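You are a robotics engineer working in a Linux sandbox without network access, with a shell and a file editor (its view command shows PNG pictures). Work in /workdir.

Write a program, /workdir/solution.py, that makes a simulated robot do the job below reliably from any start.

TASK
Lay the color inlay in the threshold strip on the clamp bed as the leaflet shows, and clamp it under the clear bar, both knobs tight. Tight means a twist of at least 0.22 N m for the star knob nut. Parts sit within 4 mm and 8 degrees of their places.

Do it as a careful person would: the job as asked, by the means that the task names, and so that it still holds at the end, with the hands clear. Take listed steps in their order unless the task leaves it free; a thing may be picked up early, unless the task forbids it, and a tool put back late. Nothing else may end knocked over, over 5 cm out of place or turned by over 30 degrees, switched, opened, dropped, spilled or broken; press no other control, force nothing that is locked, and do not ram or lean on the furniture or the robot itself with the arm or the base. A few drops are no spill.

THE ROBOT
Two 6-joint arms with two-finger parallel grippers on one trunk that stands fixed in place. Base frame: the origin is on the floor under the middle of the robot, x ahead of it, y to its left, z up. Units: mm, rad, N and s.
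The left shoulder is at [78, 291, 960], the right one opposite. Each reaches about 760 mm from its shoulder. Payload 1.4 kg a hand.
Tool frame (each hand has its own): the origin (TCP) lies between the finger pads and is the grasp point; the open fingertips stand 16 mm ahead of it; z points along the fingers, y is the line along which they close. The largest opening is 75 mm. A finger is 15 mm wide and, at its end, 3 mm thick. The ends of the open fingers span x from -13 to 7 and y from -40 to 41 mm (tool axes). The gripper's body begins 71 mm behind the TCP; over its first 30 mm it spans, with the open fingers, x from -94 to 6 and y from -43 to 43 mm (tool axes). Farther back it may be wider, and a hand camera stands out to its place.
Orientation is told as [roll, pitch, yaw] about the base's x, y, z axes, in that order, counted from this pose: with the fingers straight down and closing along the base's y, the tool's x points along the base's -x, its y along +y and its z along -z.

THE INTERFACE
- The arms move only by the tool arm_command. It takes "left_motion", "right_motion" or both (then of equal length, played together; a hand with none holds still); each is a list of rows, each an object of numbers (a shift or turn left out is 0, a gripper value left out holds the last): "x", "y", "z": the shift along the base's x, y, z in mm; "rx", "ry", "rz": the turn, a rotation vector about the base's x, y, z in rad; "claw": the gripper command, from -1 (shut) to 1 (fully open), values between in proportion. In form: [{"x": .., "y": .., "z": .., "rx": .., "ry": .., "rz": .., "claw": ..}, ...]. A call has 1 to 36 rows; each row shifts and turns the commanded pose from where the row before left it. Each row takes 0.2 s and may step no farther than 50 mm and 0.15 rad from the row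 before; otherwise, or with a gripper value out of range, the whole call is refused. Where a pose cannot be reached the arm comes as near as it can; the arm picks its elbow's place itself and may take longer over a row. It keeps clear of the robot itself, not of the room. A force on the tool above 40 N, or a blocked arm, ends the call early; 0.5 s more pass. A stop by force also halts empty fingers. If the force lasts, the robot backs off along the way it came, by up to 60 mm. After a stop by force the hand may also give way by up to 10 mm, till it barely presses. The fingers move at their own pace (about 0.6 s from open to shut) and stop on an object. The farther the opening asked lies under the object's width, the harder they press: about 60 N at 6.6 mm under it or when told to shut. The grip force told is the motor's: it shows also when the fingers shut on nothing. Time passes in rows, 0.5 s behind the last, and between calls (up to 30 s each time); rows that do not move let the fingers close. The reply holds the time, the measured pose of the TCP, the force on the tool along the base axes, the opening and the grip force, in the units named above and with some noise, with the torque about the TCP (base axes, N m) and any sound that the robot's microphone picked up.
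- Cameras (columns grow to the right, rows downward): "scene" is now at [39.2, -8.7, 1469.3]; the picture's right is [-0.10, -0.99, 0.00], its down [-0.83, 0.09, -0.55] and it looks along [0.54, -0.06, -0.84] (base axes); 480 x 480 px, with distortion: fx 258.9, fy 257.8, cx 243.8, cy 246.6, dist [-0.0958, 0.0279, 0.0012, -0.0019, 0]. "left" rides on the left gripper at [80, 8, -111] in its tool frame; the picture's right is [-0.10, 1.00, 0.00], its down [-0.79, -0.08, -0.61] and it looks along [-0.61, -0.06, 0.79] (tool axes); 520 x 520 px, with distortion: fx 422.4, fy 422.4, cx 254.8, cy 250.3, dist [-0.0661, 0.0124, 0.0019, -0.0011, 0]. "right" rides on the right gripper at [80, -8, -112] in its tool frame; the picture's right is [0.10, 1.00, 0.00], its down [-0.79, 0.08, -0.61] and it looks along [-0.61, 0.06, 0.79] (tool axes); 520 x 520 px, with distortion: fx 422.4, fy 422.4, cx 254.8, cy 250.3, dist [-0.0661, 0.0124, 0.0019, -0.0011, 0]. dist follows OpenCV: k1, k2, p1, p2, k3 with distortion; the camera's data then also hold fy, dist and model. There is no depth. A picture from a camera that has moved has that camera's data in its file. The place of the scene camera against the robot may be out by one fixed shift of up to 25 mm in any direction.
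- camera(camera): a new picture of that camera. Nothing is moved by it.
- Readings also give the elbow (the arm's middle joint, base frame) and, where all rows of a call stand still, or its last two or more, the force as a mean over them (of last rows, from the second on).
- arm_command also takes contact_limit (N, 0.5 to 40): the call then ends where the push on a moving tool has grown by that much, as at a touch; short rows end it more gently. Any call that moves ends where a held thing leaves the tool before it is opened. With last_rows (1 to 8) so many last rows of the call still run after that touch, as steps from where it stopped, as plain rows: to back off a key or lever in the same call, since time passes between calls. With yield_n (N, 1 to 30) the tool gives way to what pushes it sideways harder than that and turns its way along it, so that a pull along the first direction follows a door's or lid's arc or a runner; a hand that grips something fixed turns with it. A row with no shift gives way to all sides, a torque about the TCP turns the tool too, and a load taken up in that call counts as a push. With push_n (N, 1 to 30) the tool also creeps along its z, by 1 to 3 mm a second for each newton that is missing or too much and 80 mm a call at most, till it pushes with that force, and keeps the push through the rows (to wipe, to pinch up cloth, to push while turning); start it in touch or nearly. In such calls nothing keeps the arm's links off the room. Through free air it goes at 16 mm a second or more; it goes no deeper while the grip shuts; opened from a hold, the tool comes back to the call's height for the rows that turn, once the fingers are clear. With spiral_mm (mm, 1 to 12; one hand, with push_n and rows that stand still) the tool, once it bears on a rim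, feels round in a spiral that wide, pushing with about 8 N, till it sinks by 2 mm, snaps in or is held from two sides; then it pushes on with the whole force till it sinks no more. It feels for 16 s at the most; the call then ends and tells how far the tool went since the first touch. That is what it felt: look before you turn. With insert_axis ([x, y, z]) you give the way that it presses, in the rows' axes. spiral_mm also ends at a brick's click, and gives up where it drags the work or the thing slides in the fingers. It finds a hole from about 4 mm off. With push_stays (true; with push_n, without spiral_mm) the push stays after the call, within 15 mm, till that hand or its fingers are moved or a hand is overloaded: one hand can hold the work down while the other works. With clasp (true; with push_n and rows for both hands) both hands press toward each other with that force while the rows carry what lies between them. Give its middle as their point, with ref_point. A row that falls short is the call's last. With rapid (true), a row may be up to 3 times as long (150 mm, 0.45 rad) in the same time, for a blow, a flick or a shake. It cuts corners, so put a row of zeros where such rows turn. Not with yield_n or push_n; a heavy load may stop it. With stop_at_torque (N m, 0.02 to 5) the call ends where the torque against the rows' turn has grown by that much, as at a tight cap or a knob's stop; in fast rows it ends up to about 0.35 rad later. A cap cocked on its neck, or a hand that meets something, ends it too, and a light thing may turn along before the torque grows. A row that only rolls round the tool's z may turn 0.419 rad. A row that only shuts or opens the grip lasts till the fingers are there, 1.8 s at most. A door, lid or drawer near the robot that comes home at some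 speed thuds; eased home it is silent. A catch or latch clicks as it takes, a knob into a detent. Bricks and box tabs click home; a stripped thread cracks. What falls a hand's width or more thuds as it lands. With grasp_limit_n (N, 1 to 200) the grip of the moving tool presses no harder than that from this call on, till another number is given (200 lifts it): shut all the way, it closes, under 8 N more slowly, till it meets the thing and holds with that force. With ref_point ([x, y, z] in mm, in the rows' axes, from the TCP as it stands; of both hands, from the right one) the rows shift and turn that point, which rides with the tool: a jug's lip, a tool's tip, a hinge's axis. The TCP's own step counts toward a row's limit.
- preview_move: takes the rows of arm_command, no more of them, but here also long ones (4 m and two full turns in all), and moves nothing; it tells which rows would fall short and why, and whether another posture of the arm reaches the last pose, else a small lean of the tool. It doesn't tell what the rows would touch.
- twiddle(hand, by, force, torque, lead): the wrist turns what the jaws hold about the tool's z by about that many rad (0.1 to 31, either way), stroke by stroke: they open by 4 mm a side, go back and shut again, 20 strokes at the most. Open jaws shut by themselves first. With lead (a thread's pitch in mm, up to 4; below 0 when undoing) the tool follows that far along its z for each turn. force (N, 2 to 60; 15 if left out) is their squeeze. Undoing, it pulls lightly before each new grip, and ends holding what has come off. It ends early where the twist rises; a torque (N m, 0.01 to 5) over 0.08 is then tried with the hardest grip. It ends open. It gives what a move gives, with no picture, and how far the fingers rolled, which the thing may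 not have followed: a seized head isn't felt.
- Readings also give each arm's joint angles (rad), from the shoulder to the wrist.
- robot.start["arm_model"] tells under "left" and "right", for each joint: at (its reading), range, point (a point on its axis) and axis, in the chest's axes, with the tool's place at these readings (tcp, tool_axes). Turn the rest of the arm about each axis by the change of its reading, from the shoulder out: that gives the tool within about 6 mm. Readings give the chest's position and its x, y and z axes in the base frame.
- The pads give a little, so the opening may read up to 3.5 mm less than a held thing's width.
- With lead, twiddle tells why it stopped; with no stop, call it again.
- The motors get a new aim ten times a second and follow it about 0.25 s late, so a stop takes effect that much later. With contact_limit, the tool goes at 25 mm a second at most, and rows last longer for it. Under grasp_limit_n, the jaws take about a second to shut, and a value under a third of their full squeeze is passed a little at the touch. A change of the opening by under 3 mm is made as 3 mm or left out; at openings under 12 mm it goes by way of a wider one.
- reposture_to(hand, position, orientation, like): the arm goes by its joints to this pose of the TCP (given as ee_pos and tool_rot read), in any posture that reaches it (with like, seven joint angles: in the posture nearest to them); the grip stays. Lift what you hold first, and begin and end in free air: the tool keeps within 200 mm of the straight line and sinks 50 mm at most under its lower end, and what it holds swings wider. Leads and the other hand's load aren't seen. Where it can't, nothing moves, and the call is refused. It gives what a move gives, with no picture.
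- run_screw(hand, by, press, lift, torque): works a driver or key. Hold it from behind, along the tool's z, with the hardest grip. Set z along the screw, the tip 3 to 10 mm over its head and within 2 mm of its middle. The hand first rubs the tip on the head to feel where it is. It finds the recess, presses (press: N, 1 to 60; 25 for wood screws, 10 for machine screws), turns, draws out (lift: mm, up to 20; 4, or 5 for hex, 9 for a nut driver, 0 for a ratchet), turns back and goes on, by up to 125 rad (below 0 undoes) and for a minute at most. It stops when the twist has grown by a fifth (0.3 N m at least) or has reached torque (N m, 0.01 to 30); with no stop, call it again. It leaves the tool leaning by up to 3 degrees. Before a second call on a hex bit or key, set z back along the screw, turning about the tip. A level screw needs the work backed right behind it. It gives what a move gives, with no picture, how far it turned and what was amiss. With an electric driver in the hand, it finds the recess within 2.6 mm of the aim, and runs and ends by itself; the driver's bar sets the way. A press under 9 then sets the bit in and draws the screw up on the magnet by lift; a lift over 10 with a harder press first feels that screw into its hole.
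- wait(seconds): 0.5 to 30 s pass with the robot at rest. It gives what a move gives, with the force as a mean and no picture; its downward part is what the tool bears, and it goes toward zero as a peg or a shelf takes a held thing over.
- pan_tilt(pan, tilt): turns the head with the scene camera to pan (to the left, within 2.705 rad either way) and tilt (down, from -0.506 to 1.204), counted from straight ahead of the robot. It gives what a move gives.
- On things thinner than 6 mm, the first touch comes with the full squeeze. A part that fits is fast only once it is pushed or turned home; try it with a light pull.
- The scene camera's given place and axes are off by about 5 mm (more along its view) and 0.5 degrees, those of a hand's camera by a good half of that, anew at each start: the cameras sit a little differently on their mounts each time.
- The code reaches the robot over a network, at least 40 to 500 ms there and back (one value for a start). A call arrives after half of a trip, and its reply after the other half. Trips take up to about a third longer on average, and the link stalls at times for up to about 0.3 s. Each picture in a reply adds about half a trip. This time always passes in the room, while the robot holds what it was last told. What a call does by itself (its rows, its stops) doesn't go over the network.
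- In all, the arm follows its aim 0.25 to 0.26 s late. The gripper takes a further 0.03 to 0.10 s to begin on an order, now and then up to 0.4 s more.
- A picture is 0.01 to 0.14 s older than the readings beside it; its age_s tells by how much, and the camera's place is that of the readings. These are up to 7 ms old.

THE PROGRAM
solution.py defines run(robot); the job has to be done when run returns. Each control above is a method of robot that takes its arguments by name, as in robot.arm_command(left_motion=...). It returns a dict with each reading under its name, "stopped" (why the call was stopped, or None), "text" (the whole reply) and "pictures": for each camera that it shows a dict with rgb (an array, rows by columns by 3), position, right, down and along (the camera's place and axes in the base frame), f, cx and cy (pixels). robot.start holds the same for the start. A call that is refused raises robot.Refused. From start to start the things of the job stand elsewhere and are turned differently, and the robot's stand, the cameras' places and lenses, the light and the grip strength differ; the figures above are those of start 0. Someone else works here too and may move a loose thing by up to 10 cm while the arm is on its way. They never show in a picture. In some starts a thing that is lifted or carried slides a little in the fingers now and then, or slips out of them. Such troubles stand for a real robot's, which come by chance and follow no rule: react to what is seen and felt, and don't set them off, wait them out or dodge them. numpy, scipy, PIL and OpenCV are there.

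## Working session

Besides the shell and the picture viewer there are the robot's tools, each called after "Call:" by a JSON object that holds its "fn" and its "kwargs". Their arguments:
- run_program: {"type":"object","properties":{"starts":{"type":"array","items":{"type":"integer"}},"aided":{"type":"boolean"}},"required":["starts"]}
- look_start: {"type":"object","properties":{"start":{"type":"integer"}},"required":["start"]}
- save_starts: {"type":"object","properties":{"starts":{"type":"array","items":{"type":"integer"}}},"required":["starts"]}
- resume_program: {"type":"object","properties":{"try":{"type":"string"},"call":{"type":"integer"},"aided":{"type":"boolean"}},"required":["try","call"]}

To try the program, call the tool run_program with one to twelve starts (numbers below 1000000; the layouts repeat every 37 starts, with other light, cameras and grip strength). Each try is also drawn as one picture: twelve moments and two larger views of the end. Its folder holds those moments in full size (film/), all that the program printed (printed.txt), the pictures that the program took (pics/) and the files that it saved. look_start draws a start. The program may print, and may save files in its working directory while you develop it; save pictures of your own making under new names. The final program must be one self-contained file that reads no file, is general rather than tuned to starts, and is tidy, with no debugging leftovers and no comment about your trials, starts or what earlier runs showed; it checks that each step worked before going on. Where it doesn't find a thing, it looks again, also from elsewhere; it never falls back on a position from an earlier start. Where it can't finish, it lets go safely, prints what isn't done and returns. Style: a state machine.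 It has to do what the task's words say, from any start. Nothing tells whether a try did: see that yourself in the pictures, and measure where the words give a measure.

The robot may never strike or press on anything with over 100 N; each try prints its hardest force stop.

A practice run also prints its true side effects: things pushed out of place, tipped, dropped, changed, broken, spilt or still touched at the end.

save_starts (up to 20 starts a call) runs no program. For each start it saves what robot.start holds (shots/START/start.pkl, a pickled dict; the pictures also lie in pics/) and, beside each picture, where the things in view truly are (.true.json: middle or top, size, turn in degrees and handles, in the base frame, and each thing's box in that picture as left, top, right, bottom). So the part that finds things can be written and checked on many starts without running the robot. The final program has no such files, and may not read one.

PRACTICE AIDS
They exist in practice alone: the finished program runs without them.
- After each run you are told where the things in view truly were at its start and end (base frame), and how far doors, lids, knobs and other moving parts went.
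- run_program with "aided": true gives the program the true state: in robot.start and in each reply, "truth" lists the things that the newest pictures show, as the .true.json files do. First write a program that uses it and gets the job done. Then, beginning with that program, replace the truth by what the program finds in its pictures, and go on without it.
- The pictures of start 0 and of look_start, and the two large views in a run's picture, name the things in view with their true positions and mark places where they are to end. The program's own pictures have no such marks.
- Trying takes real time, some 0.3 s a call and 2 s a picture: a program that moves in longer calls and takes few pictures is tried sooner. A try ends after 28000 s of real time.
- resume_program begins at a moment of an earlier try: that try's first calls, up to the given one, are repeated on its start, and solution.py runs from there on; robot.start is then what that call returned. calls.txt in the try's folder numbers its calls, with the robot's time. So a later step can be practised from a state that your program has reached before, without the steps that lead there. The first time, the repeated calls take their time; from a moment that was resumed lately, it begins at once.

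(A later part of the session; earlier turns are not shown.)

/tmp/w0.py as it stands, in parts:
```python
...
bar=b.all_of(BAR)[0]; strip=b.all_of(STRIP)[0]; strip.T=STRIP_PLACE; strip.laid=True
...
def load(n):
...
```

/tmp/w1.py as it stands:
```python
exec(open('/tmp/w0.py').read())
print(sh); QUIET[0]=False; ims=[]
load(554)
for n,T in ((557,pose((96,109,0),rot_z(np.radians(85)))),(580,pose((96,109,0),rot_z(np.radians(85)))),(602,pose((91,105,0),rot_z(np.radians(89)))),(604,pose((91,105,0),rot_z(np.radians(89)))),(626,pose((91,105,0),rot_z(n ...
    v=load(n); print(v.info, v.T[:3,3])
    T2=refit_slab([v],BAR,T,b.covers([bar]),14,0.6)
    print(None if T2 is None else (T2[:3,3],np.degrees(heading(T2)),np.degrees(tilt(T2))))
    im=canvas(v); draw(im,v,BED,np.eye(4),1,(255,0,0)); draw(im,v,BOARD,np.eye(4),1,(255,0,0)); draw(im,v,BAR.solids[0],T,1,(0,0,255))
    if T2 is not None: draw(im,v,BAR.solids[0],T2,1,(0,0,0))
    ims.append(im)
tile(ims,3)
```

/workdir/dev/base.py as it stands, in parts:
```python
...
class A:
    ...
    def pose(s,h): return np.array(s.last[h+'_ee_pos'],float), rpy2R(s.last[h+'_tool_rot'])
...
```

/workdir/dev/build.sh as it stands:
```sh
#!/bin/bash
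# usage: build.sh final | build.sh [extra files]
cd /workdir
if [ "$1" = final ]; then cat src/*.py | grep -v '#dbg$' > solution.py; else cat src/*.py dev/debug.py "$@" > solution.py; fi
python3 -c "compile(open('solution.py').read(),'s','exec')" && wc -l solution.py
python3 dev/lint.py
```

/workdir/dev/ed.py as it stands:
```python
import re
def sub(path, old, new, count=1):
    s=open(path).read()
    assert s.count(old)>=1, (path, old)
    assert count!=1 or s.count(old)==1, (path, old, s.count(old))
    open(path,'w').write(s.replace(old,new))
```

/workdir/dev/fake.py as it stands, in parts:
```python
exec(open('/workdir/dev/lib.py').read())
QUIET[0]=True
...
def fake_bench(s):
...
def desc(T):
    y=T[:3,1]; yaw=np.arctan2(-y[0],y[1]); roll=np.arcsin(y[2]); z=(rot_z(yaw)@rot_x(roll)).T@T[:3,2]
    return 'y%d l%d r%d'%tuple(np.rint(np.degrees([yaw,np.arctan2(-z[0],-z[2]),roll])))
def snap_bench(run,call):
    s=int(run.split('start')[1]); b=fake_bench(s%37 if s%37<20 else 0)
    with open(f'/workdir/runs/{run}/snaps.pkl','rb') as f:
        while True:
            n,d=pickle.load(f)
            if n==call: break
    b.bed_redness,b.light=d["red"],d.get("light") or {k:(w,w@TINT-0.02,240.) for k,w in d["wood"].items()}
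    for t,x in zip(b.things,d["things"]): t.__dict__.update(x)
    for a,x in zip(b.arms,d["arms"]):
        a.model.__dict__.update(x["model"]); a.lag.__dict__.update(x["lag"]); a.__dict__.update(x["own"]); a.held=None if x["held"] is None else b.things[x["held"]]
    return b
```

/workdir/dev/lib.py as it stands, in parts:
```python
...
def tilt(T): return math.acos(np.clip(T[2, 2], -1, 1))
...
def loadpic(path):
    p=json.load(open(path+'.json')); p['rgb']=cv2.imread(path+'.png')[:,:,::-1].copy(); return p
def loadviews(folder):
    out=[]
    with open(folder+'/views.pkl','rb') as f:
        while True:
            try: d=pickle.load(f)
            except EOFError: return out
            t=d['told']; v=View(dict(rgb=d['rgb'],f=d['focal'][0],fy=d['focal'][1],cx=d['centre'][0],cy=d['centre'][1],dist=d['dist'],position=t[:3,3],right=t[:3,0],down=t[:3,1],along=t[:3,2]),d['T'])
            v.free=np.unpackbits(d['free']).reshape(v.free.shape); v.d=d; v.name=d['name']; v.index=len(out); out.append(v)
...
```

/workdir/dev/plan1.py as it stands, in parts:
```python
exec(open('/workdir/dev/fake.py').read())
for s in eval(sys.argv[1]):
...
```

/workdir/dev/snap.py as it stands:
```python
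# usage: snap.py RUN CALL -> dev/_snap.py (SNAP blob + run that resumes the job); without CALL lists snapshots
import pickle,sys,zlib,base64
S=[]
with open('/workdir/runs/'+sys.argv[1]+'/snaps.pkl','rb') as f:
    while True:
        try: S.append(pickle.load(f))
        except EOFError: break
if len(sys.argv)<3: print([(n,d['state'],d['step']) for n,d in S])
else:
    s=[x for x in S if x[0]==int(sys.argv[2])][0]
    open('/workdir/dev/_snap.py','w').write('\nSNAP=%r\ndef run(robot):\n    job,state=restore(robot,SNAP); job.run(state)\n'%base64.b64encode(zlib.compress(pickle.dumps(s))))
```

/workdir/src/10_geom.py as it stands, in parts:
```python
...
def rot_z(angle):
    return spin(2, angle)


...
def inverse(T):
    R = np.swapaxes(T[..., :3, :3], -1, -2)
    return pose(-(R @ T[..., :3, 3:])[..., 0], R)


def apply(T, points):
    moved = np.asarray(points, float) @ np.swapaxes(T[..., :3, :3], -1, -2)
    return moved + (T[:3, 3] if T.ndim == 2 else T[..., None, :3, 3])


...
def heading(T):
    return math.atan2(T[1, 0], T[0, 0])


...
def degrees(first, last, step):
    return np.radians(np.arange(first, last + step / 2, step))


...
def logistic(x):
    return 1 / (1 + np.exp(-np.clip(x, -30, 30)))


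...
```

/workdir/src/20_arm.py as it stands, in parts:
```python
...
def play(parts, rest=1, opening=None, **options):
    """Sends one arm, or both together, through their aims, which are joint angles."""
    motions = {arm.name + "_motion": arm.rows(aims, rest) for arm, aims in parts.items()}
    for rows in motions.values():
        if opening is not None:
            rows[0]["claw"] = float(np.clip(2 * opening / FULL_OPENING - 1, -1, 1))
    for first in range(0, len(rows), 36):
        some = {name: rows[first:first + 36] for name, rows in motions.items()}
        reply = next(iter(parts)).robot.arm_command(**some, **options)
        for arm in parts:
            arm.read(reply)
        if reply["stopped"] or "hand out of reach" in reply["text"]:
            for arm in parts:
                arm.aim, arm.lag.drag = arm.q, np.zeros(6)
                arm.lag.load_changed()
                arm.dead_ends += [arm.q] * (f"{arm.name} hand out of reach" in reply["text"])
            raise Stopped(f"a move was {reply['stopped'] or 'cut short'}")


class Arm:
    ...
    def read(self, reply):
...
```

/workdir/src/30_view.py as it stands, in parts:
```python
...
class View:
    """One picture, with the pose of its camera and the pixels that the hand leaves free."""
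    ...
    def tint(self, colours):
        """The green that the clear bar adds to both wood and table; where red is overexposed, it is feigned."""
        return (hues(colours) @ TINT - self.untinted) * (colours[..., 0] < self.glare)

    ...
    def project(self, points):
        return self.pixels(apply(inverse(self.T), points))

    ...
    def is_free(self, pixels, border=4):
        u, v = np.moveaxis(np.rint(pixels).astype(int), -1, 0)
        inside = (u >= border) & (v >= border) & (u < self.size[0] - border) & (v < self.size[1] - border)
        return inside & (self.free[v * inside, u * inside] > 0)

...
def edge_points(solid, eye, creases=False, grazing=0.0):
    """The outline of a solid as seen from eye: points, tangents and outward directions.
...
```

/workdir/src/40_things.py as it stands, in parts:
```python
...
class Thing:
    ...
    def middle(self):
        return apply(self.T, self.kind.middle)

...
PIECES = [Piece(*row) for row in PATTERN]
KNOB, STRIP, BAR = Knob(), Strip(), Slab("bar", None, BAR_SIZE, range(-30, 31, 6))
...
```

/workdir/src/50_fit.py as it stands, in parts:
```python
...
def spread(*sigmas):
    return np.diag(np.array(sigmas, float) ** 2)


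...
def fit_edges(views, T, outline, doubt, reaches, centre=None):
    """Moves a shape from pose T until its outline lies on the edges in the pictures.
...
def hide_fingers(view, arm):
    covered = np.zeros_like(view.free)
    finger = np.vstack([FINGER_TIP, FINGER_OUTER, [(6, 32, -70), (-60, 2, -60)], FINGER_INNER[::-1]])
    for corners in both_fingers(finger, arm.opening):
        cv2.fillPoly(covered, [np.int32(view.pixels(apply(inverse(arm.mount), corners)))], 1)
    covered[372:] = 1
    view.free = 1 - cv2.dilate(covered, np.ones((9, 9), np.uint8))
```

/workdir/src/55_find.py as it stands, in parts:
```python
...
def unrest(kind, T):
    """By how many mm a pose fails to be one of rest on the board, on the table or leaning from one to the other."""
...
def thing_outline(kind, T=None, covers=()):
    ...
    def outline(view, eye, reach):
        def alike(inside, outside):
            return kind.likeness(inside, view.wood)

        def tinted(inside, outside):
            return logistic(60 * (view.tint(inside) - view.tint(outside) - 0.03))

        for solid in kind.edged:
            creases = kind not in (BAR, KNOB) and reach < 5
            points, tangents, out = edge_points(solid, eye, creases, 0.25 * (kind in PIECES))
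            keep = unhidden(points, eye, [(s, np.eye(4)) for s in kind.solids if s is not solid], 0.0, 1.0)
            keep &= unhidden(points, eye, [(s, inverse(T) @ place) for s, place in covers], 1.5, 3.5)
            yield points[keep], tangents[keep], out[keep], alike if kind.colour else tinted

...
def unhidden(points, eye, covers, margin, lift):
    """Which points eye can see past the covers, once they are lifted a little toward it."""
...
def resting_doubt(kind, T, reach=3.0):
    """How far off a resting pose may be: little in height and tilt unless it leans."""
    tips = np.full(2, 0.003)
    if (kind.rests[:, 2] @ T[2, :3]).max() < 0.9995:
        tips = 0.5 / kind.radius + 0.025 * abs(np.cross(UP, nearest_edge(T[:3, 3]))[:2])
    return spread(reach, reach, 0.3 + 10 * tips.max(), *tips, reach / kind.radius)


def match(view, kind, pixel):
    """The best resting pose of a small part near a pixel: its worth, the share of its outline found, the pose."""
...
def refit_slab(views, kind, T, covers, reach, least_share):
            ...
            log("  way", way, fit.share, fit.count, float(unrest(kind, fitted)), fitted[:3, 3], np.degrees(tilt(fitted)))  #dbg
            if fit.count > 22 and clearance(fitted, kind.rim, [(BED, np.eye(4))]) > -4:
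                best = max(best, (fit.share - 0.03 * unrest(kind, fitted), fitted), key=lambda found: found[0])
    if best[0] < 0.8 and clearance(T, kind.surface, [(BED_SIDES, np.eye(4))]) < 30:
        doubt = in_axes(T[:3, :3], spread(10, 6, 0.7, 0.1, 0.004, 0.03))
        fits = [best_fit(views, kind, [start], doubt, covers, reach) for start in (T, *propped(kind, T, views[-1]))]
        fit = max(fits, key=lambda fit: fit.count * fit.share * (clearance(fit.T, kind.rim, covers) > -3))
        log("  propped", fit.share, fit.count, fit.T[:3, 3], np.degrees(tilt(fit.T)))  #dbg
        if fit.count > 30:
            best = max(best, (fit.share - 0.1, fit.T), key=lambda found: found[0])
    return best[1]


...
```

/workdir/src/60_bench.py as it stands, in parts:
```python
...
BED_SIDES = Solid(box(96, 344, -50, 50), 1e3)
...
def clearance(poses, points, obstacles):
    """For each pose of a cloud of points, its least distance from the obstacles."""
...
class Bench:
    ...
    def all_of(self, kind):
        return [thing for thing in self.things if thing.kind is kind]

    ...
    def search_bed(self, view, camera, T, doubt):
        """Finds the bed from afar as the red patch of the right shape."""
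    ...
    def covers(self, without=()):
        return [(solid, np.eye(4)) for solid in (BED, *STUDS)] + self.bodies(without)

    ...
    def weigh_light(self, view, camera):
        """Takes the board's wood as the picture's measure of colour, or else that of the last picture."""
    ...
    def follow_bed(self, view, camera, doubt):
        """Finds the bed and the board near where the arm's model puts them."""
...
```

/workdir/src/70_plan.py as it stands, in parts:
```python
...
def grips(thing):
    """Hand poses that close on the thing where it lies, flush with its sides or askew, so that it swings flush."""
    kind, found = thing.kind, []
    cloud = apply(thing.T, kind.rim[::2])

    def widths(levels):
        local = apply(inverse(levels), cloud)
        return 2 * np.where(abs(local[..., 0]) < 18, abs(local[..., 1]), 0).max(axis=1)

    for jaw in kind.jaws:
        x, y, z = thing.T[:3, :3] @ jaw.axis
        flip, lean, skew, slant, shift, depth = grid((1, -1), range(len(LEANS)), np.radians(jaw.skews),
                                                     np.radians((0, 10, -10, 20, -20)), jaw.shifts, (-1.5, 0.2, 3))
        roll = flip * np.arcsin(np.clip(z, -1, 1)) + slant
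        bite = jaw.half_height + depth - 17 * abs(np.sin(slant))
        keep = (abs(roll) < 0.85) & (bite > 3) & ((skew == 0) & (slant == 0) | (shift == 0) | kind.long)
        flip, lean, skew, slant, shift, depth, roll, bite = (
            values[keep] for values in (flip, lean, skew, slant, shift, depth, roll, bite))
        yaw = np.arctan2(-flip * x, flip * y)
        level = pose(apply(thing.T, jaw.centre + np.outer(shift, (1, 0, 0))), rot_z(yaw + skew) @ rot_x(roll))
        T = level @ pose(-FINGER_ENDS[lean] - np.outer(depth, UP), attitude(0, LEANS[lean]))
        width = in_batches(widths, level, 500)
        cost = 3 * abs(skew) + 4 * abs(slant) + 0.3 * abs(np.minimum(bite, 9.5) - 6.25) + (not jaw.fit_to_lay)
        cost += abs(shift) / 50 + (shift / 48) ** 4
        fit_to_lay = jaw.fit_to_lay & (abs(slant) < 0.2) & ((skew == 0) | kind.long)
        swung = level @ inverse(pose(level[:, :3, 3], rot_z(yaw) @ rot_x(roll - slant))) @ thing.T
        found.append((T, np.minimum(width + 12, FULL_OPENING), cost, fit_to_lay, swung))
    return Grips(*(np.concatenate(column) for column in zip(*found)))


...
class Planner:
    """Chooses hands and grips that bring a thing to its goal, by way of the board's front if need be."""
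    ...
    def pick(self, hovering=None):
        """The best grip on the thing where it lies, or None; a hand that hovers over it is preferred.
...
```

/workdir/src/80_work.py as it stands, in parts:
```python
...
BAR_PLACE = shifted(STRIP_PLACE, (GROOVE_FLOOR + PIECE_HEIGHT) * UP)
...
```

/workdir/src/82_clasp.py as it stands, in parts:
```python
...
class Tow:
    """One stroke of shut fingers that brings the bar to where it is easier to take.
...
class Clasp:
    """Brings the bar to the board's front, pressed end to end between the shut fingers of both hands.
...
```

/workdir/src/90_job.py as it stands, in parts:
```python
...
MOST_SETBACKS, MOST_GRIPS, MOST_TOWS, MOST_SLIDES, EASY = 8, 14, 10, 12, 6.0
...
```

```bash
cd /workdir && grep -n "BAR_SIZE =\|STRIP_SIZE\|class Slab" -A1 src/40_things.py | head -20; sed -n '/^class Slab/,/^class Knob/p' src/40_things.py | head -50; python3 - <<'E'
import glob,re,collections
rows=[]
for f in sorted(glob.glob('runs/0[345]*/dbg.txt')):
    last=None
    for l in open(f):
        m=re.match(r'plan (bar|strip) (\w+) (\S+) y(-?\d+) l(-?\d+) r(-?\d+) \[(.*)\] (\S+)',l)
        if m: last=m
        elif l.startswith('plan'): last=None
        elif l.startswith('  closed') and last:
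            rows.append((last[1],float(last[8]),int(last[5]),int(last[6]),int(last[4]),float(l.split()[1]),f.split('/')[1],last[7])); last=None
for k in ('bar','strip'):
    r=[x for x in rows if x[0]==k]; base=min(x[1] for x in r); print(k,len(r),base)
    c=collections.defaultdict(list)
    for x in r:
        if x[1]>base+4.5 or x[5]<20: c[(round((x[1]-base)/3)*3,x[2])].append(x)
    for key in sorted(c): print('  ',key,len(c[key]),'missed',[(x[6],x[3],x[4],x[5]) for x in c[key] if x[5]<20][:4], 'ok',[(x[6],x[3],x[4],x[5]) for x in c[key] if x[5]>=20][:2])
E
```

```text
9:STRIP_SIZE, GROOVE_SIZE = (264.0, 56.0, 12.0), (241.4, 30.6, 3.0)
10:GROOVE_FLOOR = STRIP_SIZE[2] - GROOVE_SIZE[2]
11:BAR_SIZE = (336.0, 34.0, 12.0)
12-PIECE_WIDTH, PIECE_HEIGHT, JOINT = 29.6, 12.1, 0.2
--
115:class Slab(Kind):
116-    def __init__(self, name, colour, size, skews):
--
124:        super().__init__("strip", "white", STRIP_SIZE, (0, 8, -8))
125:        (length, width, height), (long, wide, _) = STRIP_SIZE, GROOVE_SIZE
126-        rims = [np.add(box(length, (width - wide) / 2, 0, height), (0, k * (width + wide) / 4, 0)) for k in (1, -1)]
class Slab(Kind):
    def __init__(self, name, colour, size, skews):
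        jaws = [Jaw(np.eye(3)[1], size[2] / 2 * UP, size[2] / 2, np.arange(-120, 121, 20), skews, True)]
        super().__init__(name, colour, [Solid(box(*size[:2], 0, size[2]), 3.0)], [-UP], math.pi, jaws, 60)
        self.size = size


class Strip(Slab):
    def __init__(self):
        super().__init__("strip", "white", STRIP_SIZE, (0, 8, -8))
        (length, width, height), (long, wide, _) = STRIP_SIZE, GROOVE_SIZE
        rims = [np.add(box(length, (width - wide) / 2, 0, height), (0, k * (width + wide) / 4, 0)) for k in (1, -1)]
        rims += [np.add(box((length - long) / 2, width, 0, height), (k * (length + long) / 4, 0, 0)) for k in (1, -1)]
        self.edged = [self.solids[0], Solid(box(long, wide, GROOVE_FLOOR, height), 3.1).hollowed()]
        self.solids = [Solid(corners, 1e3) for corners in (box(length, width, 0, GROOVE_FLOOR), *rims)]


def inward_of(seat):
    """The way from a seat toward the middle of the groove, in the strip's frame."""
    return -np.sign(seat[0, 3]) * np.eye(3)[0]


class Thing:
    """A loose part, with its pose on the bench where that is known and the grips that were tried on it.

    A laid piece has a seat in the strip's frame, as far out in the groove as it can get. It was last
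    seen inward of that by a gap; with its kind's own gap, it is just where the leaflet shows it.
    """

    def __init__(self, kind):
        self.kind, self.T, self.last_place, self.laid = kind, None, None, False
        self.seat, self.gap, self.tried, self.last_turn = np.eye(4), 0.0, [], np.zeros((3, 3))

    def forget(self):
        if self.T is not None:
            self.last_place, self.last_turn = self.middle, self.T[:3, :3]
        self.T, self.laid = None, False

    def found_at(self, T):
        """Takes up a pose. A piece on its side, whose two faces look the same, keeps the top that it had."""
        self.T, over = T, T @ pose(self.kind.height * UP, rot_y(math.pi))
        if self.kind.reversible and abs(T[2, 2]) < 0.5 and np.sum((over - T)[:3, :3] * self.last_turn) > 0:
            self.T = over

    @property
    def middle(self):
        return apply(self.T, self.kind.middle)

    @property
    def in_strip(self):
bar 125 46.0
   (3, 36) 1 missed [('040_start18', -3, 100, 0.0)] ok []
   (6, 12) 2 missed [] ok [('040_start11', -10, 91, 33.8), ('046_start48', -10, 92, 34.1)]
   (6, 18) 1 missed [] ok [('046_start40', 0, -78, 33.4)]
   (6, 24) 1 missed [] ok [('044_start24', 0, -78, 33.3)]
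   (6, 36) 1 missed [] ok [('043_start46', 8, -119, 34.2)]
   (9, 30) 1 missed [('048_start60', -4, 101, 0.0)] ok []
   (9, 36) 1 missed [('043_start46', 8, -116, 0.0)] ok []
   (12, -54) 1 missed [] ok [('043_start49', -2, 53, 33.8)]
   (12, 30) 2 missed [('040_start11', 0, 104, 0.0), ('046_start48', 0, 104, 0.0)] ok []
   (18, -54) 1 missed [('043_start46', 0, 52, 0.0)] ok []
   (18, 24) 4 missed [('034_start11', 0, 109, 0.0), ('040_start11', 0, 109, 0.0), ('046_start48', 0, 109, 0.0)] ok [('034_start11', 0, 109, 33.5)]
   (24, -54) 1 missed [('043_start9', 0, 46, 0.0)] ok []
   (24, -36) 3 missed [('039_start4', -7, -67, 0.0), ('040_start41', -2, -70, 0.0), ('048_start78', -2, -71, 0.0)] ok []
strip 122 68.0
   (6, 18) 8 missed [] ok [('033_start1', 0, -82, 56.6), ('039_start1', 0, -82, 56.2)]
   (6, 24) 2 missed [] ok [('044_start24', 0, -82, 57.0), ('049_start61', 0, -82, 57.1)]
```

```bash
cd /workdir && cat > /tmp/w2.py <<'E'
exec(open('dev/fake.py').read())
from multiprocessing import Pool
def outl(T,covers,g):
    def outline(view, eye, reach):
        def tinted(inside, outside): return logistic(60 * (view.tint(inside) - view.tint(outside) - 0.03))
        points,tangents,out=edge_points(BAR.edged[0],eye,False,g)
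        keep=unhidden(points, eye, [(s, inverse(T) @ place) for s, place in covers], 1.5, 3.5)
        yield points[keep],tangents[keep],out[keep],tinted
    return outline
def job(run):
    S=[]
    with open(f'runs/{run}/snaps.pkl','rb') as f:
        while True:
            try: S.append(pickle.load(f))
            except EOFError: break
    n=[n for n,d in S if d['state']=='FETCH']
    if not n: return []
    b=snap_bench(run,n[0]); bar=b.all_of(BAR)[0]; T=bar.T
    if T is None or tilt(T)>0.02: return []
    out=[]
    for v in loadviews('runs/'+run)[1:150]:
        if v.name=='scene' or not v.d['pinned']: continue
        e=apply(inverse(T),v.T[:3,3]); pts=np.c_[np.arange(-160,161,10),np.zeros(33),np.full(33,6)]
        vis=v.is_free(v.project(apply(T,pts)))
        if vis.sum()<10: continue
        c=np.mean((abs(e[1])-17)/np.linalg.norm(pts[vis]-e,axis=1))
        if not 0.02<c<0.4: continue
        b.weigh_light(v,v.name)
        fs=[fit_edges([v],T,outl(T,b.covers([bar]),g),resting_doubt(BAR,T,6),(6,3,2,2)) for g in (0,0.1,0.15,0.2,0.25,0.3)]
        if max(f.count for f in fs)>50 and max(f.share for f in fs)>0.75: out.append((c,*[f.share for f in fs]))
    return out
runs=[r.split('/')[1] for r in sorted(glob.glob('runs/04[689]*/snaps.pkl')+glob.glob('runs/051*/snaps.pkl')) if glob.glob(r.replace('snaps','views'))]
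runs=[r for r in runs]
with Pool(4) as p: A=np.array(sum(p.map(job,runs),[]))
np.set_printoptions(precision=2)
for lo in np.arange(0.02,0.4,0.03):
    m=(A[:,0]>=lo)&(A[:,0]<lo+0.03)
    if m.any(): print(round(lo,2),m.sum(),A[m,1:].mean(0),(A[m,1:]<0.62).sum(0))
E
time timeout 500 python3 /tmp/w2.py; nproc
```

```text
2Traceback (most recent call last):
  File "/tmp/w2.py", line 37, in <module>
    m=(A[:,0]>=lo)&(A[:,0]<lo+0.03)
       ~^^^^^
IndexError: too many indices for array: array is 1-dimensional, but 2 were indexed

real	0m0.533s
user	0m0.634s
sys	0m0.076s
```

```bash
cd /workdir && ls runs/*/views.pkl | tr '\n' ' '; ls runs/049_start61; df -h . | tail -1
```

```text
runs/008_start0/views.pkl runs/008_start4/views.pkl runs/009_start0/views.pkl runs/009_start12/views.pkl runs/009_start14/views.pkl runs/009_start17/views.pkl runs/009_start18/views.pkl runs/009_start2/views.pkl runs/009_start5/views.pkl runs/009_start6/views.pkl runs/009_start7/views.pkl runs/009_start9/views.pkl runs/010_start14/views.pkl runs/010_start5/views.pkl runs/011_start5/views.pkl runs/015_start8/views.pkl runs/017_start8/views.pkl runs/020_start5/views.pkl runs/021_start5/views.pkl runs/022_start5/views.pkl runs/023_start5/views.pkl runs/024_start5/views.pkl runs/025_start5/views.pkl runs/026_start5/views.pkl runs/027_start2/views.pkl runs/027_start7/views.pkl runs/028_start0/views.pkl runs/028_start12/views.pkl runs/028_start9/views.pkl runs/029_start0/views.pkl runs/030_start0/views.pkl runs/032_start12/views.pkl runs/032_start9/views.pkl runs/034_start11/views.pkl runs/035_start0/views.pkl runs/035_start10/views.pkl runs/035_start16/views.pkl runs/035_start17/views.pkl runs/035_start4/views.pkl runs/035_start6/views.pkl runs/035_start7/views.pkl runs/035_start9/views.pkl runs/038_start14/views.pkl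 runs/041_start44/views.pkl runs/042_start44/views.pkl runs/043_start0/views.pkl runs/043_start18/views.pkl runs/043_start37/views.pkl runs/043_start4/views.pkl runs/043_start46/views.pkl runs/043_start47/views.pkl runs/043_start49/views.pkl runs/043_start7/views.pkl runs/043_start9/views.pkl runs/047_start62/views.pkl runs/053_start104/views.pkl runs/053_start110/views.pkl runs/053_start30/views.pkl runs/053_start36/views.pkl runs/053_start66/views.pkl runs/053_start73/views.pkl runs/054_start30/views.pkl calls.txt
dbg.txt
film.png
printed.txt
snaps.pkl
solution.py
trace.pkl
/dev/vda        252G  6.1G   76G   8% /
```

```bash
cd /workdir && sed -i "s#glob.glob('runs/04\[689\]\*/snaps.pkl')+glob.glob('runs/051\*/snaps.pkl')#glob.glob('runs/043*/snaps.pkl')+glob.glob('runs/03[45]*/snaps.pkl')#; s/Pool(4)/Pool(2)/" /tmp/w2.py && time timeout 560 python3 /tmp/w2.py
```

```text
Traceback (most recent call last):
  File "/tmp/w2.py", line 37, in <module>
    m=(A[:,0]>=lo)&(A[:,0]<lo+0.03)
       ~^^^^^
IndexError: too many indices for array: array is 1-dimensional, but 2 were indexed

real	0m0.746s
user	0m0.993s
sys	0m0.088s
```

```bash
cd /workdir && ls -la runs/043_start0 runs/035_start0 | head -30; python3 dev/snap.py 043_start0 | cut -c1-1500; grep -n "^runs" /tmp/w2.py
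```

```text
runs/035_start0:
total 21124
drwxr-xr-x   2 agent agent     4096 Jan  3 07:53 .
drwxr-xr-x 215 agent agent    12288 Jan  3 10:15 ..
-rw-r--r--   1 agent agent     1370 Jan  1  1970 calls.txt
-rw-r--r--   1 agent agent     5438 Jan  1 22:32 dbg.txt
-rw-r--r--   1 agent agent   982263 Jan  1  1970 film.png
-rw-r--r--   1 agent agent      877 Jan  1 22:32 printed.txt
-rw-r--r--   1 agent agent   240596 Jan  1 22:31 snaps.pkl
-rw-r--r--   1 agent agent   136048 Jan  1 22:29 solution.py
-rw-r--r--   1 agent agent    41786 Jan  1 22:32 trace.pkl
-rw-r--r--   1 agent agent 20187929 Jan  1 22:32 views.pkl

runs/043_start0:
total 41576
drwxr-xr-x   2 agent agent     4096 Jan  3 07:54 .
drwxr-xr-x 215 agent agent    12288 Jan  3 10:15 ..
-rw-r--r--   1 agent agent     6565 Jan  1  1970 calls.txt
-rw-r--r--   1 agent agent    20314 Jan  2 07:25 dbg.txt
-rw-r--r--   1 agent agent   996679 Jan  1  1970 film.png
-rw-r--r--   1 agent agent      341 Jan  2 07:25 printed.txt
-rw-r--r--   1 agent agent  4022725 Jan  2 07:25 snaps.pkl
-rw-r--r--   1 agent agent   151035 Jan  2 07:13 solution.py
-rw-r--r--   1 agent agent   226473 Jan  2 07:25 trace.pkl
-rw-r--r--   1 agent agent 37115891 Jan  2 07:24 views.pkl
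[(32, 'CHOOSE', None), (32, 'FIND', 11), (32, 'FETCH', 11), (50, 'FIND', 11), (50, 'FETCH', 11), (67, 'FIND', 11), (67, 'FETCH', 11), (91, 'FIND', 11), (91, 'FETCH', 11), (112, 'FIND', 11), (112, 'FETCH', 11), (126, 'FIND', 11), (126, 'FETCH', 11), (140, 'FIND', 11), (140, 'FETCH', 11), (141, 'TAKE', 11), (152, 'RECOVER', 11), (155, 'CHOOSE', 11), (155, 'FIND', 11), (157, 'FETCH', 11), (158, 'TAKE', 11), (169, 'RECOVER', 11), (172, 'CHOOSE', 11), (172, 'FIND', 11), (174, 'FETCH', 11), (175, 'TAKE', 11), (186, 'RECOVER', 11), (189, 'CHOOSE', 11), (189, 'FIND', 11), (191, 'FETCH', 11), (192, 'TAKE', 11), (203, 'RECOVER', 11), (206, 'CHOOSE', 11), (206, 'FIND', 11), (208, 'FETCH', 11), (209, 'TAKE', 11), (220, 'RECOVER', 11), (223, 'CHOOSE', 11), (223, 'FIND', 11), (225, 'FETCH', 11), (226, 'TAKE', 11), (237, 'RECOVER', 11), (240, 'CHOOSE', 11), (240, 'FIND', 11), (242, 'FETCH', 11), (243, 'TAKE', 11), (254, 'RECOVER', 11), (257, 'CHOOSE', 11), (257, 'FIND', 11), (259, 'FETCH', 11), (260, 'TAKE', 11), (271, 'RECOVER', 11), (274, 'CHOOSE', 11), (274, 'FIND', 11), (276, 'FETCH', 11), (277, 'TAKE', 11), (288, 'RECOVER', 11)]
32:runs=[r.split('/')[1] for r in sorted(glob.glob('runs/043*/snaps.pkl')+glob.glob('runs/03[45]*/snaps.pkl')) if glob.glob(r.replace('snaps','views'))]
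33:runs=[r for r in runs]
```

```bash
cd /workdir && cat > /tmp/w3.py <<'E'
exec(open('dev/fake.py').read())
from multiprocessing import Pool
def outl(T,covers,g):
    def outline(view, eye, reach):
        def tinted(inside, outside): return logistic(60 * (view.tint(inside) - view.tint(outside) - 0.03))
        points,tangents,out=edge_points(BAR.edged[0],eye,False,g)
        keep=unhidden(points, eye, [(s, inverse(T) @ place) for s, place in covers], 1.5, 3.5)
        yield points[keep],tangents[keep],out[keep],tinted
    return outline
def job(a):
    s,bed,p,yaw=a; b=fake_bench(11); out=[]
    for t in b.things: t.T=None
    T=pose((p[0]-bed[0],p[1]-bed[1],0),rot_z(np.radians(yaw)))
    for arm in b.arms:
        arm.opening=75.; base=inverse(pose([*bed,752])); cor=None
        fs=sorted(glob.glob(f'runs/055_start{s}/pics/*_{arm.name}.png'),key=lambda f:int(f.split('/')[-1].split('_')[0]))
        for f in fs[1:]:
            v=View(loadpic(f[:-4])); hide_fingers(v,arm); v.T=base@v.told
            to=np.eye(6); to[:3,3:]=np.cross(np.eye(3),v.T[:3,3]); doubt=to@spread(12,12,12,.06,.06,.06)@to.T
            if cor is None:
                fit=b.search_bed(v,arm.name,np.eye(4),doubt)
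                if fit is None or fit.share<0.7: b.bed_redness.pop(arm.name,None); continue
                cor=inverse(v.T)@inverse(fit.T)@v.T
            v.T=v.T@cor
            e=apply(inverse(T),v.T[:3,3]); pts=np.c_[np.arange(-160,161,10),np.zeros(33),np.full(33,6)]
            vis=v.is_free(v.project(apply(T,pts)))
            if vis.sum()<8 or np.mean((abs(e[1])-17)/np.linalg.norm(pts[vis]-e,axis=1))>0.45: continue
            for k in (4,16): fit=b.follow_bed(v,arm.name,doubt/k); v.T=inverse(fit.T)@v.T
            if fit.share<0.6: continue
            e=apply(inverse(T),v.T[:3,3]); c=np.mean((abs(e[1])-17)/np.linalg.norm(pts[vis]-e,axis=1))
            b.weigh_light(v,arm.name)
            fs_=[fit_edges([v],T,outl(T,b.covers(),g),resting_doubt(BAR,T,6),(6,3,2,2)) for g in (0,0.1,0.15,0.2,0.25,0.3)]
            if max(f.count for f in fs_)>40 and max(f.share for f in fs_)>0.7: out.append((c,*[f.share for f in fs_],s))
    return out
with Pool(2) as p: A=np.array(sum(p.map(job,[(201,(567,-70),(667,-70),90),(209,(517,-20),(617,-20),90),(225,(517,-20),(617,-20),90),(237,(517,30),(617,30),90),(233,(517,80),(613,189),85.3),(233,(517,80),(608.5,185),89.2)]),[]))
np.set_printoptions(precision=2)
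for lo in np.arange(-0.1,0.45,0.04):
    m=(A[:,0]>=lo)&(A[:,0]<lo+0.04)
    if m.any(): print(round(lo,2),m.sum(),A[m,1:7].mean(0),(A[m,1:7]<0.62).sum(0),set(A[m,7].astype(int).tolist()))
E
time timeout 560 python3 /tmp/w3.py
```

```text
-0.1 3 [0.99 0.99 0.99 0.99 0.99 0.99] [0 0 0 0 0 0] {233}
-0.06 3 [1. 1. 1. 1. 1. 1.] [0 0 0 0 0 0] {233}
0.02 2 [0.8  0.96 0.96 0.98 0.98 0.97] [0 0 0 0 0 0] {233, 237}
0.06 11 [0.73 0.73 0.98 0.98 0.98 0.98] [3 3 0 0 0 0] {233, 237}
0.1 8 [0.51 0.61 0.99 0.99 0.99 0.99] [7 3 0 0 0 0] {233}
0.14 5 [0.83 0.83 0.83 0.99 1.   1.  ] [0 0 0 0 0 0] {233}
0.18 4 [0.71 0.71 0.71 0.76 0.79 0.94] [1 1 1 1 1 0] {225, 233}
0.22 11 [0.89 0.89 0.89 0.9  0.88 0.64] [1 1 1 1 1 7] {209, 233, 225, 237}
0.26 20 [0.97 0.97 0.97 0.98 0.97 0.78] [0 0 0 0 0 4] {209, 233, 225, 237}
0.3 35 [0.96 0.96 0.96 0.96 0.96 0.94] [0 0 0 0 0 0] {225, 201, 233, 237, 209}
0.34 45 [0.99 0.99 0.99 0.99 0.99 0.99] [0 0 0 0 0 0] {225, 201, 233, 237, 209}
0.38 41 [1. 1. 1. 1. 1. 1.] [0 0 0 0 0 0] {225, 201, 233, 237, 209}
0.42 8 [1. 1. 1. 1. 1. 1.] [0 0 0 0 0 0] {225, 201, 233, 237, 209}
real	0m35.507s
user	1m6.597s
sys	0m0.295s
```

```bash
cd /workdir && grep -n "Jaw(" src/*.py | cut -c1-170 && python3 - <<'E'
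exec(open('dev/ed.py').read())
sub('src/55_find.py', """            points, tangents, out = edge_points(solid, eye, creases, 0.25 * (kind in PIECES))
""", """            points, tangents, out = edge_points(solid, eye, creases, 0.25 * (kind in PIECES) + 0.2 * (kind is BAR))
""")
sub('src/55_find.py', """        if fit.count > 30:
            best = max(best, (fit.share - 0.1, fit.T), key=lambda found: found[0])
""", """        borne = min(clearance(fit.T, kind.rim, [(BED_SIDES, np.eye(4))]), unrest(kind, fit.T)) < 6
        if fit.count > 30 and borne:
            best = max(best, (fit.share - 0.1, fit.T), key=lambda found: found[0])
""")
sub('src/70_plan.py', """        cost += abs(shift) / 50 + (shift / 48) ** 4
""", """        cost += abs(shift) / 50 + (shift / 48) ** 4 + 20 * np.maximum(abs(skew) - 0.15, 0) * kind.long
""")
E
cat > /tmp/w4.py <<'E'
import sys
src=open('dev/fake.py').read()
if sys.argv[1]=='old': src=src.replace("exec(open('/workdir/dev/lib.py').read())","exec(open('/workdir/dev/lib.py').read().replace('/workdir/src/','/workdir/bak/16/src/'))")
exec(src)
seen={}
for r in sorted(glob.glob('runs/04[04689]*/snaps.pkl')+glob.glob('runs/05[013]*/snaps.pkl')):
    run=r.split('/')[1]; seen.setdefault(int(run.split('start')[1])%37,[]).append(run)
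for lay in sorted(seen):
    for run in seen[lay][::-1]:
        S=[]
        with open(f'runs/{run}/snaps.pkl','rb') as f:
            while True:
                try: n,d=pickle.load(f); S.append((n,d['state']))
                except EOFError: break
        ns=[n for n,s in S if s=='FETCH']
        if ns: break
    else: continue
    last=None
    for n in ns[:8]:
        b=snap_bench(run,n); bar=b.all_of(BAR)[0]
        if bar.T is None or bar.middle[0]<50 or (last is not None and abs(bar.T-last).max()<3): continue
        last=bar.T
        for a in b.arms: a.__dict__.setdefault('dead_ends',[])
        p=Planner(b,bar,BAR_PLACE).pick()
        print(lay,run,n,np.round(bar.middle),round(np.degrees(heading(bar.T))),p and (round(p.cost,1),p.arm.name,desc(p.T),round(p.opening)),flush=True)
E
(timeout 560 python3 /tmp/w4.py old > /tmp/old.txt &) ; timeout 560 python3 /tmp/w4.py new > /tmp/new.txt; sleep 3; wc -l /tmp/old.txt /tmp/new.txt; diff /tmp/old.txt /tmp/new.txt; python3 /tmp/w1.py
```

```text
src/40_things.py:84:        jaws = [Jaw(sides[0], centre, level, (-2.5, 0, 2.5), (0, 12, -12, 22, -22), True),
src/40_things.py:85:                Jaw(UP, centre, 12, (0,), (0, 15, -15, 30, -30), False)]
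src/40_things.py:90:            jaws.append(Jaw(sides[k], 0.8 * across * (period > math.pi) + level * UP, level, (0,), (0, 12, -12), False))
src/40_things.py:108:        jaws = [Jaw(rot_z(turn)[:, 0], (HUB_HEIGHT + 2) * UP, 6, (0,), (0, 12, -12), True)
src/40_things.py:117:        jaws = [Jaw(np.eye(3)[1], size[2] / 2 * UP, size[2] / 2, np.arange(-120, 121, 20), skews, True)]
  43 /tmp/old.txt
  43 /tmp/new.txt
  86 total
3c3
< 1 049_start75 444 [131. -34.   6.] 96 (np.float64(10.1), 'right', 'y66 l-54 r0', 71)
---
> 1 049_start75 444 [131. -34.   6.] 96 (np.float64(11.5), 'left', 'y-78 l-54 r10', 50)
7,8c7,8
< 4 048_start78 459 [161. 141.   3.] 72 (np.float64(7.4), 'left', 'y-78 l-36 r3', 71)
< 4 048_start78 475 [147. 142.   4.] 80 (np.float64(5.7), 'left', 'y-71 l-36 r-2', 71)
---
> 4 048_start78 459 [161. 141.   3.] 72 (np.float64(8.0), 'right', 'y72 l-42 r-3', 48)
> 4 048_start78 475 [147. 142.   4.] 80 (np.float64(8.3), 'right', 'y73 l-48 r2', 51)
11c11
< 6 049_start80 667 [119. -34.   6.] 85 (np.float64(17.1), 'right', 'y61 l-54 r0', 64)
---
> 6 049_start80 667 [119. -34.   6.] 85 (np.float64(19.8), 'right', 'y73 l-54 r-10', 56)
15,16c15,16
< 9 049_start83 632 [ 137. -160.    6.] 76 (np.float64(15.9), 'right', 'y-117 l36 r8', 57)
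< 9 049_start83 652 [ 129. -161.    6.] 82 (np.float64(11.9), 'right', 'y52 l-54 r0', 71)
---
> 9 049_start83 632 [ 137. -160.    6.] 76 (np.float64(17.1), 'right', 'y-117 l36 r8', 57)
> 9 049_start83 652 [ 129. -161.    6.] 82 (np.float64(19.3), 'right', 'y52 l-54 r0', 71)
18,22c18,22
< 11 046_start48 447 [ 96. 109.   6.] 85 (np.float64(3.0), 'left', 'y109 l24 r0', 64)
< 12 049_start123 596 [ 144. -162.    5.] 70 (np.float64(20.8), 'right', 'y52 l-54 r-2', 59)
< 12 049_start123 615 [ 132. -164.    6.] 79 (np.float64(12.2), 'right', 'y49 l-54 r0', 71)
< 12 049_start123 634 [ 123. -165.    6.] 83 (np.float64(11.2), 'right', 'y53 l-54 r0', 71)
< 12 049_start123 653 [ 112. -166.    6.] 86 (np.float64(10.6), 'right', 'y56 l-54 r0', 71)
---
> 11 046_start48 447 [ 96. 109.   6.] 85 (np.float64(4.2), 'left', 'y91 l18 r-10', 51)
> 12 049_start123 596 [ 144. -162.    5.] 70 (np.float64(24.1), 'right', 'y52 l-54 r-2', 59)
> 12 049_start123 615 [ 132. -164.    6.] 79 (np.float64(19.7), 'right', 'y49 l-54 r0', 71)
> 12 049_start123 634 [ 123. -165.    6.] 83 (np.float64(18.7), 'right', 'y53 l-54 r0', 71)
> 12 049_start123 653 [ 112. -166.    6.] 86 (np.float64(19.4), 'right', 'y56 l-54 r0', 70)
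24c24
< 14 046_start51 472 [145.  -2.   4.] 85 (np.float64(9.1), 'right', 'y67 l-48 r7', 61)
---
> 14 046_start51 472 [145.  -2.   4.] 85 (np.float64(11.6), 'right', 'y73 l-48 r7', 54)
26c26
< 16 046_start53 612 [101.   0.   6.] 90 (np.float64(13.5), 'right', 'y66 l-54 r0', 64)
---
> 16 046_start53 612 [101.   0.   6.] 90 (np.float64(18.9), 'right', 'y66 l-54 r0', 64)
35c35
< 23 048_start60 411 [149.  79.   5.] 113 (np.float64(3.8), 'left', 'y101 l24 r-3', 55)
---
> 23 048_start60 411 [149.  79.   5.] 113 (np.float64(4.3), 'left', 'y-67 l-24 r3', 48)
39c39
< 26 048_start63 491 [141.  20.   4.] 87 (np.float64(9.3), 'left', 'y104 l36 r3', 59)
---
> 26 048_start63 491 [141.  20.   4.] 87 (np.float64(12.6), 'left', 'y104 l36 r3', 59)
0.9605263157894737
(557, 0.95, 75) [100.   75.4 209.3]
  way 0 1.0 122 0.11 [ 96.8 109.    0.2] 0.02
(array([ 96.8, 109. ,   0.2]), np.float64(85.3017902266207), np.float64(0.018880023603263678))
(580, 0.96, 82) [ 98.8  96.1 210. ]
  way 0 1.0 121 0.11 [ 94.5 109.1   0.2] 0.01
(array([ 94.5, 109.1,   0.2]), np.float64(87.13562998269353), np.float64(0.012320333819347799))
(602, 1.0, 71) [ 91.4  67.5 215. ]
  way 0 1.0 119 0.09 [ 91.5 105.1   0.2] 0.04
(array([ 91.5, 105.1,   0.2]), np.float64(89.24973678950755), np.float64(0.040106375898648565))
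(604, 0.96, 105) [ 49.9  55.  198.4]
  way 0 1.0 124 0.14 [ 91.1 105.1   0.2] 0.03
(array([ 91.1, 105.1,   0.2]), np.float64(89.25738721197123), np.float64(0.031302607576797))
(626, 0.96, 86) [ 46.5  43.2 197.2]
  way 0 1.0 124 0.02 [ 90.9 105.    0.1] 0.02
(array([ 90.9, 105. ,   0.1]), np.float64(89.11175978442081), np.float64(0.02308142781252781))
(740, 0.94, 84) [ 48.9  44.9 195.1]
  way 0 0.93 113 0.08 [ 91.1 105.    0.1] 0.02
(array([ 91.1, 105. ,   0.1]), np.float64(89.1361063201916), np.float64(0.021456222421970757))
```

```bash
cd /workdir && python3 - <<'E'
s=open('/tmp/w4.py').read()
s=s.replace("""        p=Planner(b,bar,BAR_PLACE).pick()
""","""        if lay not in (1,4,6,9,11,12,14,16,23,26): continue
        pl=Planner(b,bar,BAR_PLACE); p=pl.pick(); g=p.cost if p else np.inf; c=Clasp(b,pl).cost; cost=min(g,c); what='take' if g<=c+.5 else 'clasp'
        if cost>EASY:
            t=Tow(b,bar,cost>16,[])
            if t.cost<cost+EASY: what='tow %.1f %s %s'%(t.cost,np.round(t.first[:3,3]),np.round(t.last[:3,3]))
        print(what,'clasp %.1f'%c,end=' | ')
""")
open('/tmp/w5.py','w').write(s)
E
(timeout 560 python3 /tmp/w5.py old > /tmp/old.txt &) ; timeout 560 python3 /tmp/w5.py new > /tmp/new.txt; sleep 4; paste -d'\n' /tmp/old.txt /tmp/new.txt | sed 's/np.float64//'
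```

```text
tow 4.4 [ 158. -111.   25.] [ 132. -111.   26.] clasp inf | 1 049_start75 444 [131. -34.   6.] 96 ((10.1), 'right', 'y66 l-54 r0', 71)
tow 4.4 [ 158. -111.   25.] [ 132. -111.   26.] clasp inf | 1 049_start75 444 [131. -34.   6.] 96 ((11.5), 'left', 'y-78 l-54 r10', 50)
clasp clasp 1.8 | 1 049_start75 466 [ 83. -36.   6.] 86 ((7.0), 'right', 'y86 l-30 r-10', 48)
clasp clasp 1.8 | 1 049_start75 466 [ 83. -36.   6.] 86 ((7.0), 'right', 'y86 l-30 r-10', 48)
tow 2.8 [208. 212.  17.] [180. 211.  27.] clasp inf | 4 048_start78 459 [161. 141.   3.] 72 ((7.4), 'left', 'y-78 l-36 r3', 71)
tow 2.8 [208. 212.  17.] [180. 211.  27.] clasp inf | 4 048_start78 459 [161. 141.   3.] 72 ((8.0), 'right', 'y72 l-42 r-3', 48)
take clasp inf | 4 048_start78 475 [147. 142.   4.] 80 ((5.7), 'left', 'y-71 l-36 r-2', 71)
tow 2.0 [185. 218.  16.] [151. 216.  28.] clasp inf | 4 048_start78 475 [147. 142.   4.] 80 ((8.3), 'right', 'y73 l-48 r2', 51)
clasp clasp 1.6 | 4 048_start78 497 [172. 141.  -6.] 90 ((5.6), 'left', 'y-90 l-30 r10', 48)
clasp clasp 1.6 | 4 048_start78 497 [172. 141.  -6.] 90 ((5.6), 'left', 'y-90 l-30 r10', 48)
clasp clasp 2.4 | 6 049_start80 667 [119. -34.   6.] 85 ((17.1), 'right', 'y61 l-54 r0', 64)
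clasp clasp 2.4 | 6 049_start80 667 [119. -34.   6.] 85 ((19.8), 'right', 'y73 l-54 r-10', 56)
tow 7.3 [ 163. -129.   15.] [ 144. -129.   24.] clasp inf | 9 049_start83 632 [ 137. -160.    6.] 76 ((15.9), 'right', 'y-117 l36 r8', 57)
tow 7.3 [ 163. -129.   15.] [ 144. -129.   24.] clasp inf | 9 049_start83 632 [ 137. -160.    6.] 76 ((17.1), 'right', 'y-117 l36 r8', 57)
clasp clasp 4.8 | 9 049_start83 652 [ 129. -161.    6.] 82 ((11.9), 'right', 'y52 l-54 r0', 71)
clasp clasp 4.8 | 9 049_start83 652 [ 129. -161.    6.] 82 ((19.3), 'right', 'y52 l-54 r0', 71)
take clasp inf | 11 046_start48 447 [ 96. 109.   6.] 85 ((3.0), 'left', 'y109 l24 r0', 64)
take clasp inf | 11 046_start48 447 [ 96. 109.   6.] 85 ((4.2), 'left', 'y91 l18 r-10', 51)
tow 7.7 [ 173. -135.   16.] [ 154. -135.   24.] clasp inf | 12 049_start123 596 [ 144. -162.    5.] 70 ((20.8), 'right', 'y52 l-54 r-2', 59)
tow 7.7 [ 173. -135.   16.] [ 154. -135.   24.] clasp inf | 12 049_start123 596 [ 144. -162.    5.] 70 ((24.1), 'right', 'y52 l-54 r-2', 59)
tow 6.6 [ 157. -130.   24.] [ 137. -130.   25.] clasp inf | 12 049_start123 615 [ 132. -164.    6.] 79 ((12.2), 'right', 'y49 l-54 r0', 71)
tow 6.6 [ 157. -130.   24.] [ 137. -130.   25.] clasp inf | 12 049_start123 615 [ 132. -164.    6.] 79 ((19.7), 'right', 'y49 l-54 r0', 71)
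tow 5.8 [ 145. -129.   24.] [ 124. -129.   25.] clasp inf | 12 049_start123 634 [ 123. -165.    6.] 83 ((11.2), 'right', 'y53 l-54 r0', 71)
tow 5.8 [ 145. -129.   24.] [ 124. -129.   25.] clasp inf | 12 049_start123 634 [ 123. -165.    6.] 83 ((18.7), 'right', 'y53 l-54 r0', 71)
tow -3.5 [  91. -345.   21.] [ 102. -199.   21.] clasp inf | 12 049_start123 653 [ 112. -166.    6.] 86 ((10.6), 'right', 'y56 l-54 r0', 71)
tow -3.5 [  91. -345.   21.] [ 102. -199.   21.] clasp inf | 12 049_start123 653 [ 112. -166.    6.] 86 ((19.4), 'right', 'y56 l-54 r0', 70)
clasp clasp 2.0 | 14 046_start51 472 [145.  -2.   4.] 85 ((9.1), 'right', 'y67 l-48 r7', 61)
clasp clasp 2.0 | 14 046_start51 472 [145.  -2.   4.] 85 ((11.6), 'right', 'y73 l-48 r7', 54)
clasp clasp 1.8 | 16 046_start53 612 [101.   0.   6.] 90 ((13.5), 'right', 'y66 l-54 r0', 64)
clasp clasp 1.8 | 16 046_start53 612 [101.   0.   6.] 90 ((18.9), 'right', 'y66 l-54 r0', 64)
take clasp 4.0 | 23 048_start60 411 [149.  79.   5.] 113 ((3.8), 'left', 'y101 l24 r-3', 55)
take clasp 4.0 | 23 048_start60 411 [149.  79.   5.] 113 ((4.3), 'left', 'y-67 l-24 r3', 48)
clasp clasp 3.2 | 23 048_start60 444 [163.  77.   2.] 102 ((4.7), 'left', 'y103 l36 r-2', 48)
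clasp clasp 3.2 | 23 048_start60 444 [163.  77.   2.] 102 ((4.7), 'left', 'y103 l36 r-2', 48)
tow 2.5 [169. 101.  12.] [137. 101.  27.] clasp inf | 26 048_start63 491 [141.  20.   4.] 87 ((9.3), 'left', 'y104 l36 r3', 59)
tow 2.5 [169. 101.  12.] [137. 101.  27.] clasp inf | 26 048_start63 491 [141.  20.   4.] 87 ((12.6), 'left', 'y104 l36 r3', 59)
clasp clasp 2.2 | 26 048_start63 527 [158.  -3.  -6.] 90 None
clasp clasp 2.2 | 26 048_start63 527 [158.  -3.  -6.] 90 None
```

```bash
cd /workdir && dev/build.sh final && python3 dev/lint.py solution.py u | grep -v "unused def"; awk 'length>120' solution.py | wc -l; grep -c "dbg" solution.py; python3 -c "import solution; print('ok')"; mkdir -p bak/17 && cp -r src bak/17/ && cp solution.py bak/17/final_solution.py && diff bak/16/final_solution.py solution.py
```

```text
2885 solution.py
unused local outside in alike
0
0
ok
1087c1087
<             points, tangents, out = edge_points(solid, eye, creases, 0.25 * (kind in PIECES))
---
>             points, tangents, out = edge_points(solid, eye, creases, 0.25 * (kind in PIECES) + 0.2 * (kind is BAR))
1287c1287,1288
<         if fit.count > 30:
---
>         borne = min(clearance(fit.T, kind.rim, [(BED_SIDES, np.eye(4))]), unrest(kind, fit.T)) < 6
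>         if fit.count > 30 and borne:
1775c1776
<         cost += abs(shift) / 50 + (shift / 48) ** 4
---
>         cost += abs(shift) / 50 + (shift / 48) ** 4 + 20 * np.maximum(abs(skew) - 0.15, 0) * kind.long
```

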